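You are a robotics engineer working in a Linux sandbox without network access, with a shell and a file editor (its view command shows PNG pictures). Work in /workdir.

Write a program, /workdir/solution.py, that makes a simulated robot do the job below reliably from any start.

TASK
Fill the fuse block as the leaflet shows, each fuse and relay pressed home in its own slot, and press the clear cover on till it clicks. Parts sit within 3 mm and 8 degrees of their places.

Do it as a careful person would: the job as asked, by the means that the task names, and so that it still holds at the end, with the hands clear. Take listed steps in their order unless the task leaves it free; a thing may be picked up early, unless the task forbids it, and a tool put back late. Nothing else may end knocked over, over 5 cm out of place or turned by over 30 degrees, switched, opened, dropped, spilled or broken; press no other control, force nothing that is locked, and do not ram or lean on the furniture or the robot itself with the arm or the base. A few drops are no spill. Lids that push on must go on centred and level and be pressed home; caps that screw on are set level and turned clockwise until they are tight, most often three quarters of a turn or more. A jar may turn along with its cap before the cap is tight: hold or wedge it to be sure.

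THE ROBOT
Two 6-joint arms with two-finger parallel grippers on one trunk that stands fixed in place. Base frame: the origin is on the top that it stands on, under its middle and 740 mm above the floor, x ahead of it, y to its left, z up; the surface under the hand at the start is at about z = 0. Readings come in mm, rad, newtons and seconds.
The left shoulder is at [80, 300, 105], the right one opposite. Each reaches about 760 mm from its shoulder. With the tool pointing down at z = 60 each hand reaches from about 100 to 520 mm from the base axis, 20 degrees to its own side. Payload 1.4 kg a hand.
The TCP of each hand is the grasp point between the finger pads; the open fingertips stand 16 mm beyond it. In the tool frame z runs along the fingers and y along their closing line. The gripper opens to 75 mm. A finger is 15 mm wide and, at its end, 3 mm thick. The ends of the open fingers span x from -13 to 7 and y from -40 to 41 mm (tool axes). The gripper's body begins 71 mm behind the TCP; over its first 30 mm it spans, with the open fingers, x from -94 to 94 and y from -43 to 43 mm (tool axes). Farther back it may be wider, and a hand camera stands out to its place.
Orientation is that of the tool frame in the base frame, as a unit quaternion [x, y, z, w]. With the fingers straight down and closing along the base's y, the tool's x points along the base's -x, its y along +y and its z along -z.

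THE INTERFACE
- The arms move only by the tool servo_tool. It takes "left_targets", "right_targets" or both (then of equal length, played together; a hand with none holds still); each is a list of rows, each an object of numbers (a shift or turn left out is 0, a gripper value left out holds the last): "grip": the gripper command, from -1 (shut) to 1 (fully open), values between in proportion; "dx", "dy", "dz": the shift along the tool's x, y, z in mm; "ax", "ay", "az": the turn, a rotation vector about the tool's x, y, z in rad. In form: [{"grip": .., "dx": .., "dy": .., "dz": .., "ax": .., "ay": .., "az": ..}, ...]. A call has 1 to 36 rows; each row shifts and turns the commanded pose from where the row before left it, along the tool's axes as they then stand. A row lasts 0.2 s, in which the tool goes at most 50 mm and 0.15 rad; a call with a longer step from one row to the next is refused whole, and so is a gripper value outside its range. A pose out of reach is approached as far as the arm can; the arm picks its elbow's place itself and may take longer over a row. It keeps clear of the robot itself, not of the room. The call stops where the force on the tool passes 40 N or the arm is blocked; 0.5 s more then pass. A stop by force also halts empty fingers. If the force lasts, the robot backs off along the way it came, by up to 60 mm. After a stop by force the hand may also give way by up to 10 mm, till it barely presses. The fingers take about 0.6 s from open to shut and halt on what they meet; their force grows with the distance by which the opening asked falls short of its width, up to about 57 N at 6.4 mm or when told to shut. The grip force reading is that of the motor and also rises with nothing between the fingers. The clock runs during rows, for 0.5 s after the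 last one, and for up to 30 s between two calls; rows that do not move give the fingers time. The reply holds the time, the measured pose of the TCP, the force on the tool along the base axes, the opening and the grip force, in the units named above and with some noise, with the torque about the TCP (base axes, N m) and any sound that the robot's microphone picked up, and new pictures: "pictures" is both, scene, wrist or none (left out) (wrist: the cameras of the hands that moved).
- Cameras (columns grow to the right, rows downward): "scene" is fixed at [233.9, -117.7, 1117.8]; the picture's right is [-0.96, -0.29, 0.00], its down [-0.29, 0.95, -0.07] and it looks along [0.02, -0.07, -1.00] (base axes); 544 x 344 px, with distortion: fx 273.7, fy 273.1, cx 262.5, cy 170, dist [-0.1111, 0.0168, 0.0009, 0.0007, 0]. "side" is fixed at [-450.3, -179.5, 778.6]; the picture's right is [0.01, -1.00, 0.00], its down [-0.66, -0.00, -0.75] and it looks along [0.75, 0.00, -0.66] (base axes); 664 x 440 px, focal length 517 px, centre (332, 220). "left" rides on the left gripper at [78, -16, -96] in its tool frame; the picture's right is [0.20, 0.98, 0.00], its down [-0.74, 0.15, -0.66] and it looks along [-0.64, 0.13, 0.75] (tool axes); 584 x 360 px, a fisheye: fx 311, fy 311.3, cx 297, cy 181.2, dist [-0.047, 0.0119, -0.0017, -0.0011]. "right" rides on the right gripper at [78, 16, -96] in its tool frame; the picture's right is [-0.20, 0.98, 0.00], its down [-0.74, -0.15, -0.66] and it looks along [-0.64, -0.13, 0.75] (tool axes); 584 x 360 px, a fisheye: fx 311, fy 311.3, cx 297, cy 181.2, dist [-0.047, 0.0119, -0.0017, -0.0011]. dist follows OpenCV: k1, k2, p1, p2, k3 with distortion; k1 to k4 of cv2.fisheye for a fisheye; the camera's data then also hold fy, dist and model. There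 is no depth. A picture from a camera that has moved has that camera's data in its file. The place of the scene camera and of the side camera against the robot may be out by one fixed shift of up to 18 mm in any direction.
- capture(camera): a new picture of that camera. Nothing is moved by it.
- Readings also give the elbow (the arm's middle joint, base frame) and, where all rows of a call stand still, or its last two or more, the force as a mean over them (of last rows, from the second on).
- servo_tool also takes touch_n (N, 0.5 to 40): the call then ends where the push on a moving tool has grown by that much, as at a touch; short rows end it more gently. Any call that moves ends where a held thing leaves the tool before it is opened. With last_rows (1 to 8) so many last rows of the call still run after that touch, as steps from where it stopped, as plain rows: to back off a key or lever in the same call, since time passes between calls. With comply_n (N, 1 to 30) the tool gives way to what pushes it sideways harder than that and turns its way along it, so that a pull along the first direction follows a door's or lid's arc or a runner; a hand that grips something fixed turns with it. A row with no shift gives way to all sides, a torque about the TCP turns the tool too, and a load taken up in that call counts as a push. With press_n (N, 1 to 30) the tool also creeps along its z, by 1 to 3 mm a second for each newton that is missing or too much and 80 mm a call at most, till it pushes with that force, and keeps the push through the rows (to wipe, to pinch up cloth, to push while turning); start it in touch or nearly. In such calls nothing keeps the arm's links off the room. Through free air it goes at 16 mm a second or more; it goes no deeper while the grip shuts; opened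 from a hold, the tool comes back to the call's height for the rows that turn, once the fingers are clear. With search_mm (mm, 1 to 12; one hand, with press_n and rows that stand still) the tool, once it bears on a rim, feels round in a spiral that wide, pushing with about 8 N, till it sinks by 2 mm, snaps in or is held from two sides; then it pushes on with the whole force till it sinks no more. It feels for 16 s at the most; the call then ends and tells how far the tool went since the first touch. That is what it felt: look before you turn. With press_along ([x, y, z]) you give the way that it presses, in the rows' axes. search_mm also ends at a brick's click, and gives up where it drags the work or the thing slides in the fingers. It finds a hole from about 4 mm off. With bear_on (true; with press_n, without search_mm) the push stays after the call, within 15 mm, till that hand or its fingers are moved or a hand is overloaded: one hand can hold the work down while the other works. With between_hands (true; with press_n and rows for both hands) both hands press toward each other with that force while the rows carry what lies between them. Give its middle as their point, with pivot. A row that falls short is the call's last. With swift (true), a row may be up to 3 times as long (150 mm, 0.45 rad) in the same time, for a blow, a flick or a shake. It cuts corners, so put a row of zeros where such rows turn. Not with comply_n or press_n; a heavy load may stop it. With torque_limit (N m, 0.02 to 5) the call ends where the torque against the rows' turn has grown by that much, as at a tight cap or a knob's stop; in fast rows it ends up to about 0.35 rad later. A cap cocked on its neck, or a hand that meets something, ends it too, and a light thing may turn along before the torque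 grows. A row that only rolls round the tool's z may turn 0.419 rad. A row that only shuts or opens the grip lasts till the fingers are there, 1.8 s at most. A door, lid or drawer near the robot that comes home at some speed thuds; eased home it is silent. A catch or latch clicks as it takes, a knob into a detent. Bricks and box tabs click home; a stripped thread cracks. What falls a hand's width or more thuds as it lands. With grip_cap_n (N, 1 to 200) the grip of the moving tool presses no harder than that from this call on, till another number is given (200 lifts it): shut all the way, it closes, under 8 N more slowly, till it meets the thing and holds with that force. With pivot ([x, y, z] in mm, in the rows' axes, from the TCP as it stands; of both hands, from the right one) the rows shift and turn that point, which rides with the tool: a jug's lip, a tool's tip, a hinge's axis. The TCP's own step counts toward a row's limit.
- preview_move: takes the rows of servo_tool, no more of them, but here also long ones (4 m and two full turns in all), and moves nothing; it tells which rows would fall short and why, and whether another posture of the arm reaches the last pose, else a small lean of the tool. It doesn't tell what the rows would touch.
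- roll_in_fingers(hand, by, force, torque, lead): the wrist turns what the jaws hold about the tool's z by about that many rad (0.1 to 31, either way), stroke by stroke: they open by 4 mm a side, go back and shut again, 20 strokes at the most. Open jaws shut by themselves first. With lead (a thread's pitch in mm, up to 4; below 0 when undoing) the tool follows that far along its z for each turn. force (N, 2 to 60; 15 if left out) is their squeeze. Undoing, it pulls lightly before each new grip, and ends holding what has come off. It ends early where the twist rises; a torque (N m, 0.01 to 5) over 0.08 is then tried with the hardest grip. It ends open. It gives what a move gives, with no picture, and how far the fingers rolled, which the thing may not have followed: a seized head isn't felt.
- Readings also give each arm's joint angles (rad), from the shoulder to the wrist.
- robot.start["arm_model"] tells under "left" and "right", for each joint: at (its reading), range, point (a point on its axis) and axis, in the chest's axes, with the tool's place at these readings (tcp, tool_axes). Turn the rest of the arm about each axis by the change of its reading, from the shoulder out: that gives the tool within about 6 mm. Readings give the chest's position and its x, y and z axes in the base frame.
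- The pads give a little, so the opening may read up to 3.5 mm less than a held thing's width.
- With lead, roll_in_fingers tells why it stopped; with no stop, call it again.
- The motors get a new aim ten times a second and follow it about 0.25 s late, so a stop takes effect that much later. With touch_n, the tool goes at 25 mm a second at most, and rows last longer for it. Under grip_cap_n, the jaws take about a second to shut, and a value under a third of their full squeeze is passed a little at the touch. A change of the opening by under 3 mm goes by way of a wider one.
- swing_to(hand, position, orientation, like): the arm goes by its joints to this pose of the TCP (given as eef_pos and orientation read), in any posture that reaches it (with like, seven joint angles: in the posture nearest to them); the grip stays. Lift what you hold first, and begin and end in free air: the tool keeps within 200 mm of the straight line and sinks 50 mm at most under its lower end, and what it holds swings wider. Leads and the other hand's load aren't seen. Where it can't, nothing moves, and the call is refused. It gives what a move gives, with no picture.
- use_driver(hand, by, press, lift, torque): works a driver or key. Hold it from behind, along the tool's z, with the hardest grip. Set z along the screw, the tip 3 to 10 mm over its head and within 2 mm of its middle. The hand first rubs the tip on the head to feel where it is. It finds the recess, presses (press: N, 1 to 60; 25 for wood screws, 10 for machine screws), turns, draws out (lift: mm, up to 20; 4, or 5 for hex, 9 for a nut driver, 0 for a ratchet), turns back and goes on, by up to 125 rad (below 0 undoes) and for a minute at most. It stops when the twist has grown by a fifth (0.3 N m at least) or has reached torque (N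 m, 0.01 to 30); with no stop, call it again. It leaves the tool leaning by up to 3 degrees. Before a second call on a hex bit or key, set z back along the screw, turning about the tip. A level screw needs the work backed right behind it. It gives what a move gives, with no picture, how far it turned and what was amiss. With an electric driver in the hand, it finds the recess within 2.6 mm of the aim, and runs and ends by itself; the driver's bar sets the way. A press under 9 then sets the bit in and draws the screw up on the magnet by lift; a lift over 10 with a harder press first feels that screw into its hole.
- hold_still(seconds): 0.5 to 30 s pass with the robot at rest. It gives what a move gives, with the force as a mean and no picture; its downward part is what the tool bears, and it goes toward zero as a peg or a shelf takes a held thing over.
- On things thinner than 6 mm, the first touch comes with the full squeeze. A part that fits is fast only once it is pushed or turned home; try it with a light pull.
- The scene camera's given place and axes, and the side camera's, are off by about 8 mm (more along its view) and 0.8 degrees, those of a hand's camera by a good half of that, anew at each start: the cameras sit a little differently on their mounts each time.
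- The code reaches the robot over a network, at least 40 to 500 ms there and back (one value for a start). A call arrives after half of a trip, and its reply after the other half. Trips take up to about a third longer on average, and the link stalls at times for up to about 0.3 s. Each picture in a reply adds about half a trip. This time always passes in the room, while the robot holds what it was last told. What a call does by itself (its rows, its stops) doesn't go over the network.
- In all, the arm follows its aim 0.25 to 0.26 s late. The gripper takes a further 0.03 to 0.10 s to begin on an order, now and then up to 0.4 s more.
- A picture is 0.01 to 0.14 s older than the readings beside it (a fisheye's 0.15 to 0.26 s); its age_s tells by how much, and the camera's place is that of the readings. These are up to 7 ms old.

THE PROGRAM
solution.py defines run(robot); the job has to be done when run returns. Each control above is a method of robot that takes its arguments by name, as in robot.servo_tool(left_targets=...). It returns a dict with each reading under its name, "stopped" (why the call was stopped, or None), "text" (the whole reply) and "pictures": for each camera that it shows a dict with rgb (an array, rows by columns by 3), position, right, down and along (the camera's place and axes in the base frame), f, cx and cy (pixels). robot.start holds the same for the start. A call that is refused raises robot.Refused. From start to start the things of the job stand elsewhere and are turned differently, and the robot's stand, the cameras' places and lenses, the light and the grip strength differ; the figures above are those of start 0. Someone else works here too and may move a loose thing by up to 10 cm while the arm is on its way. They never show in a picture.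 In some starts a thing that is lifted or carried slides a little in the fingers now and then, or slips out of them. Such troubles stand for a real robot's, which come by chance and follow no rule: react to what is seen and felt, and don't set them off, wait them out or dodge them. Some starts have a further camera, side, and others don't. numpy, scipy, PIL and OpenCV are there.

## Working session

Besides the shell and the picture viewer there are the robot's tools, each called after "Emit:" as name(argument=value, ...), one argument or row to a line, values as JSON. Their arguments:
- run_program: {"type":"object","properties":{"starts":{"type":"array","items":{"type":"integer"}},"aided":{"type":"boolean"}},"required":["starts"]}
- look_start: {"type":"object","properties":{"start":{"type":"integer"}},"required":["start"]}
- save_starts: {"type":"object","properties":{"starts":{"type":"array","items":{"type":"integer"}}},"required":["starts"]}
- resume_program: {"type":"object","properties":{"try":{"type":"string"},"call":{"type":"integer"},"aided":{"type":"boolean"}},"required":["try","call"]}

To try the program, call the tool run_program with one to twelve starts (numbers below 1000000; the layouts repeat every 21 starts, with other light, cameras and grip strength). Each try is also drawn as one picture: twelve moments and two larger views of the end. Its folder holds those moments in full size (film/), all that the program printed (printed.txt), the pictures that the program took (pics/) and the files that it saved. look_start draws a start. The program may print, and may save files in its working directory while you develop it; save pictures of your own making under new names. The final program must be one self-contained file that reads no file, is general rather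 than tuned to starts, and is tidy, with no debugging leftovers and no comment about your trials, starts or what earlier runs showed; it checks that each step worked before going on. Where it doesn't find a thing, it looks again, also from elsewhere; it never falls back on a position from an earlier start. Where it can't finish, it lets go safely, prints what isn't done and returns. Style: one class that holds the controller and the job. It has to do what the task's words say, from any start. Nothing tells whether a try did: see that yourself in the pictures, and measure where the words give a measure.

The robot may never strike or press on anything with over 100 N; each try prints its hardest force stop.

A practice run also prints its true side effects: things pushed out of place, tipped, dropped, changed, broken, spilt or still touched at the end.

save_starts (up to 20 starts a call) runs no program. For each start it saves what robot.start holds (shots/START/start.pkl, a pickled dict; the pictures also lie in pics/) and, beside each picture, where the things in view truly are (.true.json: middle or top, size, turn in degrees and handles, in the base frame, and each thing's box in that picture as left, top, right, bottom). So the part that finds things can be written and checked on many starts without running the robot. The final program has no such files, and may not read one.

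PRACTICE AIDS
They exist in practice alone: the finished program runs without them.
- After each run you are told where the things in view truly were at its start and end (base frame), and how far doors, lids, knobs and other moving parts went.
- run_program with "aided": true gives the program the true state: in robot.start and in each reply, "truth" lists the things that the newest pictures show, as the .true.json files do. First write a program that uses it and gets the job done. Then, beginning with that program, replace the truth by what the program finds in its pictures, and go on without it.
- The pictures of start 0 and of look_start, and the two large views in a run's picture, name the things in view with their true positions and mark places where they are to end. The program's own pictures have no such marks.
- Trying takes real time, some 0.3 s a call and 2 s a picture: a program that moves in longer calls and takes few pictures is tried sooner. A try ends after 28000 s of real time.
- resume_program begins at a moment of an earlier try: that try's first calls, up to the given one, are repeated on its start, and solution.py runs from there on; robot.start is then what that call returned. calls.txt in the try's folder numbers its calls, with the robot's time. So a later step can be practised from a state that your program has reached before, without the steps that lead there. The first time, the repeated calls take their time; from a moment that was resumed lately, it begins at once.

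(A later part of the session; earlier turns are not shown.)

View /workdir/tmp/m.png

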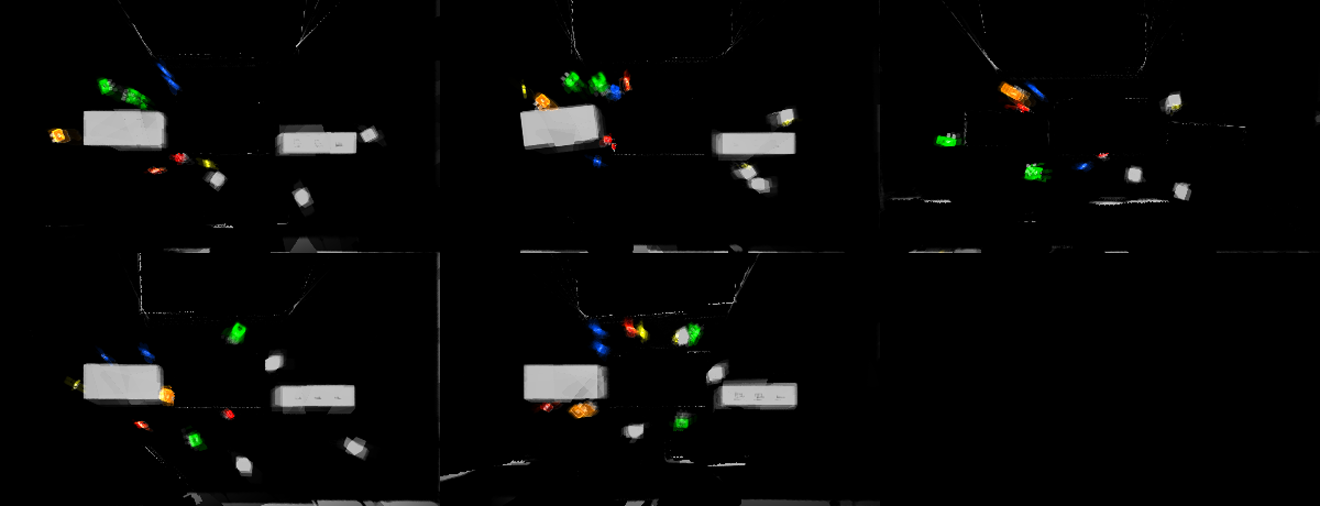

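```bash
cd /workdir; wc -l src/*; cat src/a_head.py
```

```text
  327 src/a_head.py
  280 src/b_motion.py
  233 src/c_calib.py
   36 src/d_scene.py
  132 src/e_fit.py
  154 src/f_find.py
  150 src/g_plan.py
  168 src/h_hand.py
   29 src/y_job.py
 1509 total
"""Fills the fuse block as its leaflet shows and presses the clear cover on.

Lengths are in mm and angles in rad; a pose is a 4 x 4 matrix in the base frame.
"""
import re
from itertools import product
from types import SimpleNamespace as Record

import cv2
import numpy as np
from scipy.optimize import least_squares
from scipy.spatial.transform import Rotation

DEG = np.pi / 180
X, Y, Z = np.eye(3)

# The arms: joint ranges and link lengths.
LOWER = np.array([-2.5, -1.535, 0.035, -1.535, -1.535, -2.059])
UPPER = np.array([2.5, 2.059, 3.054, 1.535, 1.535, 2.059])
LINKS = np.array([[0, 0, 0], [20, 0, 0], [0, 0, 264], [-60, 0, 245], [0, 0, 74], [0, 0, 0]], float)
AXES = (2, 1, 1, 1, 0, 2)
WRIST_TO_TCP = np.array([44, 0, 166.3])
BACKLASH = 0.13 * DEG
SIDEWAYS = np.array([1.2, 0, 0, 0, 1.2, 1.2]) * DEG
STIFFNESS = np.array([80e3, 80e3, 80e3, 10e3, 10e3, 10e3])  # N mm per rad
USUAL_LAG = np.array([-0.4, -0.15, 0.35, -0.2, -0.3, -0.4]) * DEG

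# The gripper, in the tool frame.
FULL_OPENING = 75.0
TIP = np.array([1.0, 0, 16])
FINGER_PROFILE = (  # z, x of the back edge, thickness; the front edge is straight
    (16, -4, 3), (10, -8, 4), (4, -13, 5), (-6, -22, 7), (-16, -32, 11), (-26, -43, 15), (-36, -54, 19),
    (-48, -75, 23), (-56, -98, 25), (-70, -98, 25))
FINGER_FRONT, FINGER_WIDTH = 6.5, 15

# The block, in a frame on the middle of its face: x along the rows, y toward the relays.
FACE_Z, LEDGE_Z, PLATE_Z = 44.0, 32.0, 10.0
FACE_SIZE, BODY_SIZE, PLATE_SIZE = (189, 118), (198, 128), (260, 148)
BENCH_LOW, BENCH_HIGH = np.array([-650, -370]), np.array([650, 400])  # a wall stands at its far edge
SEARCH_SIZE, BENCH_SIZE, CELL = (1000, 540), (1200, 690), 3
LEAFLET_SIZE, LEAN = (420, 297), 27 * DEG
PLAN = (  # the leaflet's steps in order: kind, colour and place of each part
    ("small", "red", -70, -41), ("small", "blue", -35, -41), ("small", "yellow", 0, -41),
    ("small", "blue", 35, -41), ("small", "red", 70, -41),
    ("maxi", "green", -58, -10), ("maxi", "orange", 0, -10), ("maxi", "green", 58, -10),
    ("relay", "white", -58, 35), ("relay", "grey", 0, 35), ("relay", "grey", 58, 35))
SOCKETS = {  # printed pad, and its slots as x, y, width, depth
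    "small": ((23.4, 9.6), ((-4.67, 0, 5.8, 1.4), (4.67, 0, 5.8, 1.4))),
    "maxi": ((33.2, 13.3), ((-8.2, 0, 8.5, 1.4), (8.2, 0, 8.5, 1.4))),
    "relay": ((32, 32), ((0, 8.5, 6.7, 1.4), (0, -8.35, 1.4, 6.7), (-8.4, 0, 1.4, 6.7), (8.4, 0, 1.4, 6.7)))}
MAP_SCALE, MAP_SIZE = 3, (220, 150)
MAT = np.array([81.0, 115, 93])

# The parts, in a frame under the middle of the body: x along the width, z toward the top.
# The cover's handle counts as its body.
BODIES = {"small": (19.1, 5.1, 12.4), "maxi": (29.2, 8.9, 21.6), "relay": (28, 28, 27), "cover": (60, 14, 18)}
BLADE_LENGTHS = {"small": 6.6, "maxi": 12.7, "relay": 11, "cover": 12}
LID = (197, 127, 48)
PRESSES = (12, 20, 28, 36)
CATCHES = {"snap", "click"}
PECKS = ((0, 0), (0, 2.2), (0, -2.2), (0, 0), (0, 4.4), (0, -4.4))
HOLDERS = ((200, 92, 18), (200, 56, 18))
HUES = {"red": 2, "orange": 23, "yellow": 46, "green": 136, "blue": 219}


def turn(vector):
    """The rotation matrix of a rotation vector."""
    return cv2.Rodrigues(np.asarray(vector, float))[0]


def turn_vector(matrix):
    return Rotation.from_matrix(matrix[:3, :3]).as_rotvec()


def pose(place=(0, 0, 0), axes=None):
    result = np.eye(4)
    result[:3, 3] = place
    if axes is not None:
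        result[:3, :3] = axes
    return result


def nudge(values):
    """The pose of a shift and a rotation vector."""
    return pose(values[:3], turn(values[3:6]))


def difference(a, b):
    """Shift and rotation vector that lead from pose a to pose b, in the axes of a."""
    step = inverse(a) @ b
    return np.r_[step[:3, 3], turn_vector(step)]


def inverse(frame):
    return pose(-frame[:3, 3] @ frame[:3, :3], frame[:3, :3].T)


def apply(frame, points):
    return np.asarray(points, float) @ frame[:3, :3].T + frame[:3, 3]


def shifted(frame, shift):
    return pose(frame[:3, 3] + shift, frame[:3, :3])


def unit(vector):
    return vector / np.maximum(np.linalg.norm(vector, axis=-1, keepdims=True), 1e-9)


def heading(vector):
    return np.arctan2(vector[1], vector[0])


def downward(yaw, pitch=0.0, roll=0.0):
    """Tool axes with the fingers down, the camera looking along yaw and the tips pitched that way."""
    return turn(Z * yaw) @ turn(-Y * pitch) @ turn(X * roll) @ np.diag([-1.0, 1, -1])


def chain(stand, joints):
    """The frames of the six joints and of the tool."""
    frames, place, axes = [], stand[:3, 3], stand[:3, :3]
    for link, axis, angle in zip(LINKS, AXES, joints):
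        place = place + axes @ link
        axes = axes @ turn(np.eye(3)[axis] * angle)
        frames.append(pose(place, axes))
    return frames + [pose(place + axes @ WRIST_TO_TCP, axes)]


def sag(joints):
    """How far the joints give under the arm's own weight."""
    upper, fore, hand = np.cumsum(joints[1:4])
    wrist = np.sin(hand) * (0.83 + 0.52 * np.cos(joints[4]))
    elbow = wrist + 4.4 * np.sin(fore) - 1.4 * np.cos(fore)
    shoulder = elbow + 7.8 * np.sin(upper)
    return DEG * np.array([0, 0.05 * shoulder, 0.1 * elbow, 0.35 * wrist, 0.31 * np.sin(joints[4]) * np.cos(hand), 0])


def solve_joints(stand, tool):
    """The joint angles that put the tool at a pose, or None where it is too far."""
    tool = inverse(stand) @ tool
    wrist = apply(tool, -WRIST_TO_TCP)
    swing = heading(wrist)
    local = turn(-Z * swing) @ tool[:3, :3]
    pitch = np.arctan2(local[0, 2], local[2, 2]) % (2 * np.pi)
    out = np.hypot(wrist[0], wrist[1]) - LINKS[1, 0] - LINKS[4, 2] * np.sin(pitch)
    up = wrist[2] - LINKS[4, 2] * np.cos(pitch)
    upper, fore = LINKS[2, 2], np.linalg.norm(LINKS[3])
    cosine = (out ** 2 + up ** 2 - upper ** 2 - fore ** 2) / (2 * upper * fore)
    if abs(cosine) > 1:
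        return None
    bend = np.arccos(cosine)
    shoulder = np.arctan2(out, up) - np.arctan2(fore * np.sin(bend), upper + fore * cosine)
    elbow = bend + np.arctan2(-LINKS[3, 0], LINKS[3, 2])
    return np.array([swing, shoulder, elbow, pitch - shoulder - elbow,
                     -np.arcsin(np.clip(local[1, 2], -1, 1)), np.arctan2(local[1, 0], local[1, 1])])


def slopes(function, values, step=1e-4):
    """The Jacobian of a function, by differences."""
    here = function(values)
    return np.stack([(function(values + step * e) - here) / step for e in np.eye(len(values))], -1)


def project(view, points, camera=None):
    """The pixels at which a view shows points."""
    camera = view.pose if camera is None else camera
    local = (np.asarray(points, float) - camera[:3, 3]) @ camera[:3, :3]
    x, y, z, k = local[..., 0], local[..., 1], local[..., 2], view.dist
    if view.fisheye:
        radius = np.hypot(x, y) + 1e-9
        angle = np.minimum(np.arctan2(radius, z), 1.5)
        square = angle * angle
        scale = angle * (1 + square * (k[0] + square * (k[1] + square * (k[2] + square * k[3])))) / radius
        a, b = x * scale, y * scale
    else:
        a, b = x / np.maximum(z, 1), y / np.maximum(z, 1)
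        square = np.minimum(a * a + b * b, 2.5)
        scale = 1 + square * (k[0] + square * (k[1] + square * k[4]))
        a, b = (a * scale + 2 * k[2] * a * b + k[3] * (square + 2 * a * a),
                b * scale + 2 * k[3] * a * b + k[2] * (square + 2 * b * b))
    return np.stack([a, b], -1) * view.focal + view.centre


def rays(view, pixels):
    """The directions in which a view sees pixels."""
    flat = (np.asarray(pixels, float) - view.centre) / view.focal
    bent = np.linalg.norm(flat, axis=-1) + 1e-9
    true, k = bent, view.dist
    for _ in range(10):
        square = true * true
        true = bent / (1 + square * (k[0] + square * (k[1] + square * (k[2] + square * k[3]) * view.fisheye)))
    angle = true if view.fisheye else np.arctan(true)
    local = np.concatenate([flat * (np.sin(angle) / bent)[..., None], np.cos(angle)[..., None]], -1)
    return local @ view.pose[:3, :3].T


def on_level(view, pixels, height):
    """Where the rays through pixels meet a level plane."""
    way, eye = rays(view, pixels), view.pose[:3, 3]
    return eye + way * ((height - eye[2]) / np.minimum(way[..., 2], -1e-3))[..., None]


def sample(image, pixels, outside=0.0):
    """An image's values at fractional pixels."""
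    flat = np.asarray(pixels, np.float32).reshape(-1, 2)
    spots = np.resize(flat, (-(-len(flat) // 256), 256, 2))
    values = cv2.remap(image, spots, None, cv2.INTER_LINEAR, borderValue=(outside,) * 4)
    return values.reshape((-1,) + image.shape[2:])[:len(flat)].reshape(np.shape(pixels)[:-1] + image.shape[2:])


def grid(size, scale):
    """The points of a level raster around the origin; rows run along y and columns along x."""
    x, y = ((np.arange(round(s * scale)) + 0.5) / scale - s / 2 for s in size)
    return np.stack(np.broadcast_arrays(x[None], y[:, None], 0.0), -1)


def best_match(image, template):
    """Score and fractional offset from the image's middle at which a template fits best."""
    scores = np.nan_to_num(cv2.matchTemplate(image, template, cv2.TM_CCOEFF_NORMED))
    _, score, _, (column, row) = cv2.minMaxLoc(scores)
    offset = np.array([column, row]) - (np.array(scores.shape[::-1]) - 1) / 2
    for axis, (line, at) in enumerate(((scores[row], column), (scores[:, column], row))):
        if not 0 < at < len(line) - 1:
            return 0.0, offset
        offset[axis] += (line[at - 1] - line[at + 1]) / min(2 * (line[at - 1] - 2 * line[at] + line[at + 1]), -1e-9)
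    return score, offset


def corners(low, high):
    return np.array(list(product(*zip(low, high))), float)


def box(size, foot=(0, 0, 0)):
    """The two corners of a box that stands on a point."""
    return np.array([(-0.5, -0.5, 0), (0.5, 0.5, 1)]) * size + foot


def solid(frame, low, high):
    """An obstacle: the box between two corners in a frame."""
    low, high = np.array(low, float), np.array(high, float)
    return inverse(frame @ pose((low + high) / 2)), (high - low) / 2


def distance_to_solids(points, solids):
    result = np.full(len(points), np.inf)
    for to_box, half in solids:
        beyond = np.abs(apply(to_box, points)) - half
        result = np.minimum(result, np.linalg.norm(np.maximum(beyond, 0), axis=1) + np.minimum(beyond.max(1), 0))
    return result


def distance_to_rod(points, start, end):
    along = np.clip((points - start) @ (end - start) / ((end - start) @ (end - start)), 0, 1)
    return np.linalg.norm(points - start - along[:, None] * (end - start), axis=1)


def make_shape(boxes, spacing=1.5):
    """A thing made of boxes, the first being its body, with points along their edges."""
    boxes, edges = np.array(boxes, float), []
    for index, (low, high) in enumerate(boxes):
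        for along, first, second in product(range(3), (0, 1), (0, 1)):
            length = high[along] - low[along] - 2.4
            for place in np.linspace(1.2, 1.2 + length, 2 + int(length / spacing)) if length > 0 else ():
                a, b = (along + 1) % 3, (along + 2) % 3
                point = low + np.eye(3)[along] * place
                point[a], point[b] = boxes[index, first, a], boxes[index, second, b]
                edges.append((point, np.eye(3)[along], np.eye(3)[a] * (2 * first - 1), np.eye(3)[b] * (2 * second - 1),
                              np.full(3, index)))
    points, ways, first, second, index = np.array(edges).transpose(1, 0, 2)
    keep = (index[:, 0] == 0) | (points[:, 2] != 0)
    return Record(boxes=boxes, points=points[keep], ways=ways[keep], faces=np.stack([first, second], 1)[keep],
                  on_body=index[keep, 0] == 0, middle=boxes[0].mean(0), size=np.ptp(boxes[0], axis=0),
                  corners=np.vstack([corners(*box) for box in boxes]))


def part_shape(kind):
    if kind == "cover":
        return make_shape([box(BODIES[kind]), box(LID, (0, 0, -LID[2]))])
    length = BLADE_LENGTHS[kind]
    return make_shape([box(BODIES[kind])] + [box((wide - 0.6, deep - 0.6, length), (x, y, -length))
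                                             for x, y, wide, deep in SOCKETS[kind][1]])


def hidden_by(boxes, points, eye):
    """Which points lie behind one of the boxes, seen from the eye."""
    way = eye - points
    way = np.where(np.abs(way) < 1e-6, 1e-6, way)[:, None]
    low, high = (boxes[:, 0] + 0.05 - points[:, None]) / way, (boxes[:, 1] - 0.05 - points[:, None]) / way
    return (np.maximum(np.minimum(low, high).max(-1), 0) < np.minimum(np.maximum(low, high).min(-1), 1)).any(-1)


def ramp(values, low, high):
    return np.clip((values - low) / (high - low), 0, 1)


def slant(frame):
    """How far a tool's fingers are from pointing straight down."""
    return np.arccos(np.clip(-frame[2, 2], -1, 1))


def box_orientations(step=10 * DEG):
    """Axes in which a box can lie, evenly spread: first those flat on a face, then all others."""
    flat = [turn(Z * yaw) @ turn(axis * np.pi / 2) for axis in (0 * X, X, Y) for yaw in np.arange(0, np.pi, step / 2)]
    spread = Rotation.random(round(8 * np.pi ** 2 / step ** 3), random_state=0)
    return np.vstack([flat, spread[np.abs(spread.as_quat()).argmax(1) == 3].as_matrix()]), len(flat)


def finger_edges():
    """Points along the edges of one finger, with its pad at y = 0."""
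    z, back, thickness = np.array(FINGER_PROFILE[::-1], float).T
    levels = np.r_[np.arange(16, -14, -3), np.arange(-14, -48, -4), -48, -50, -52, -54, -56, -70]
    backs, thick = np.minimum(np.interp(levels, z, back), -FINGER_WIDTH / 2), np.interp(levels, z, thickness)
    points = [np.c_[backs, share * thick, levels] for share in (0, 0.5, 1)]
    points += [np.c_[np.full(len(levels), FINGER_FRONT), share * thick, levels] for share in (0, 1)]
    return np.vstack(points + [TIP, TIP + thick[0] * Y])


FINGER = finger_edges()
FINGER_END = FINGER[FINGER[:, 2] > 3] * (1, 0, 1)
ORIENTATIONS, FLAT_COUNT = box_orientations()
SHAPES = {kind: part_shape(kind) for kind in BODIES}


class Setback(Exception):
    """A step did not work."""
```

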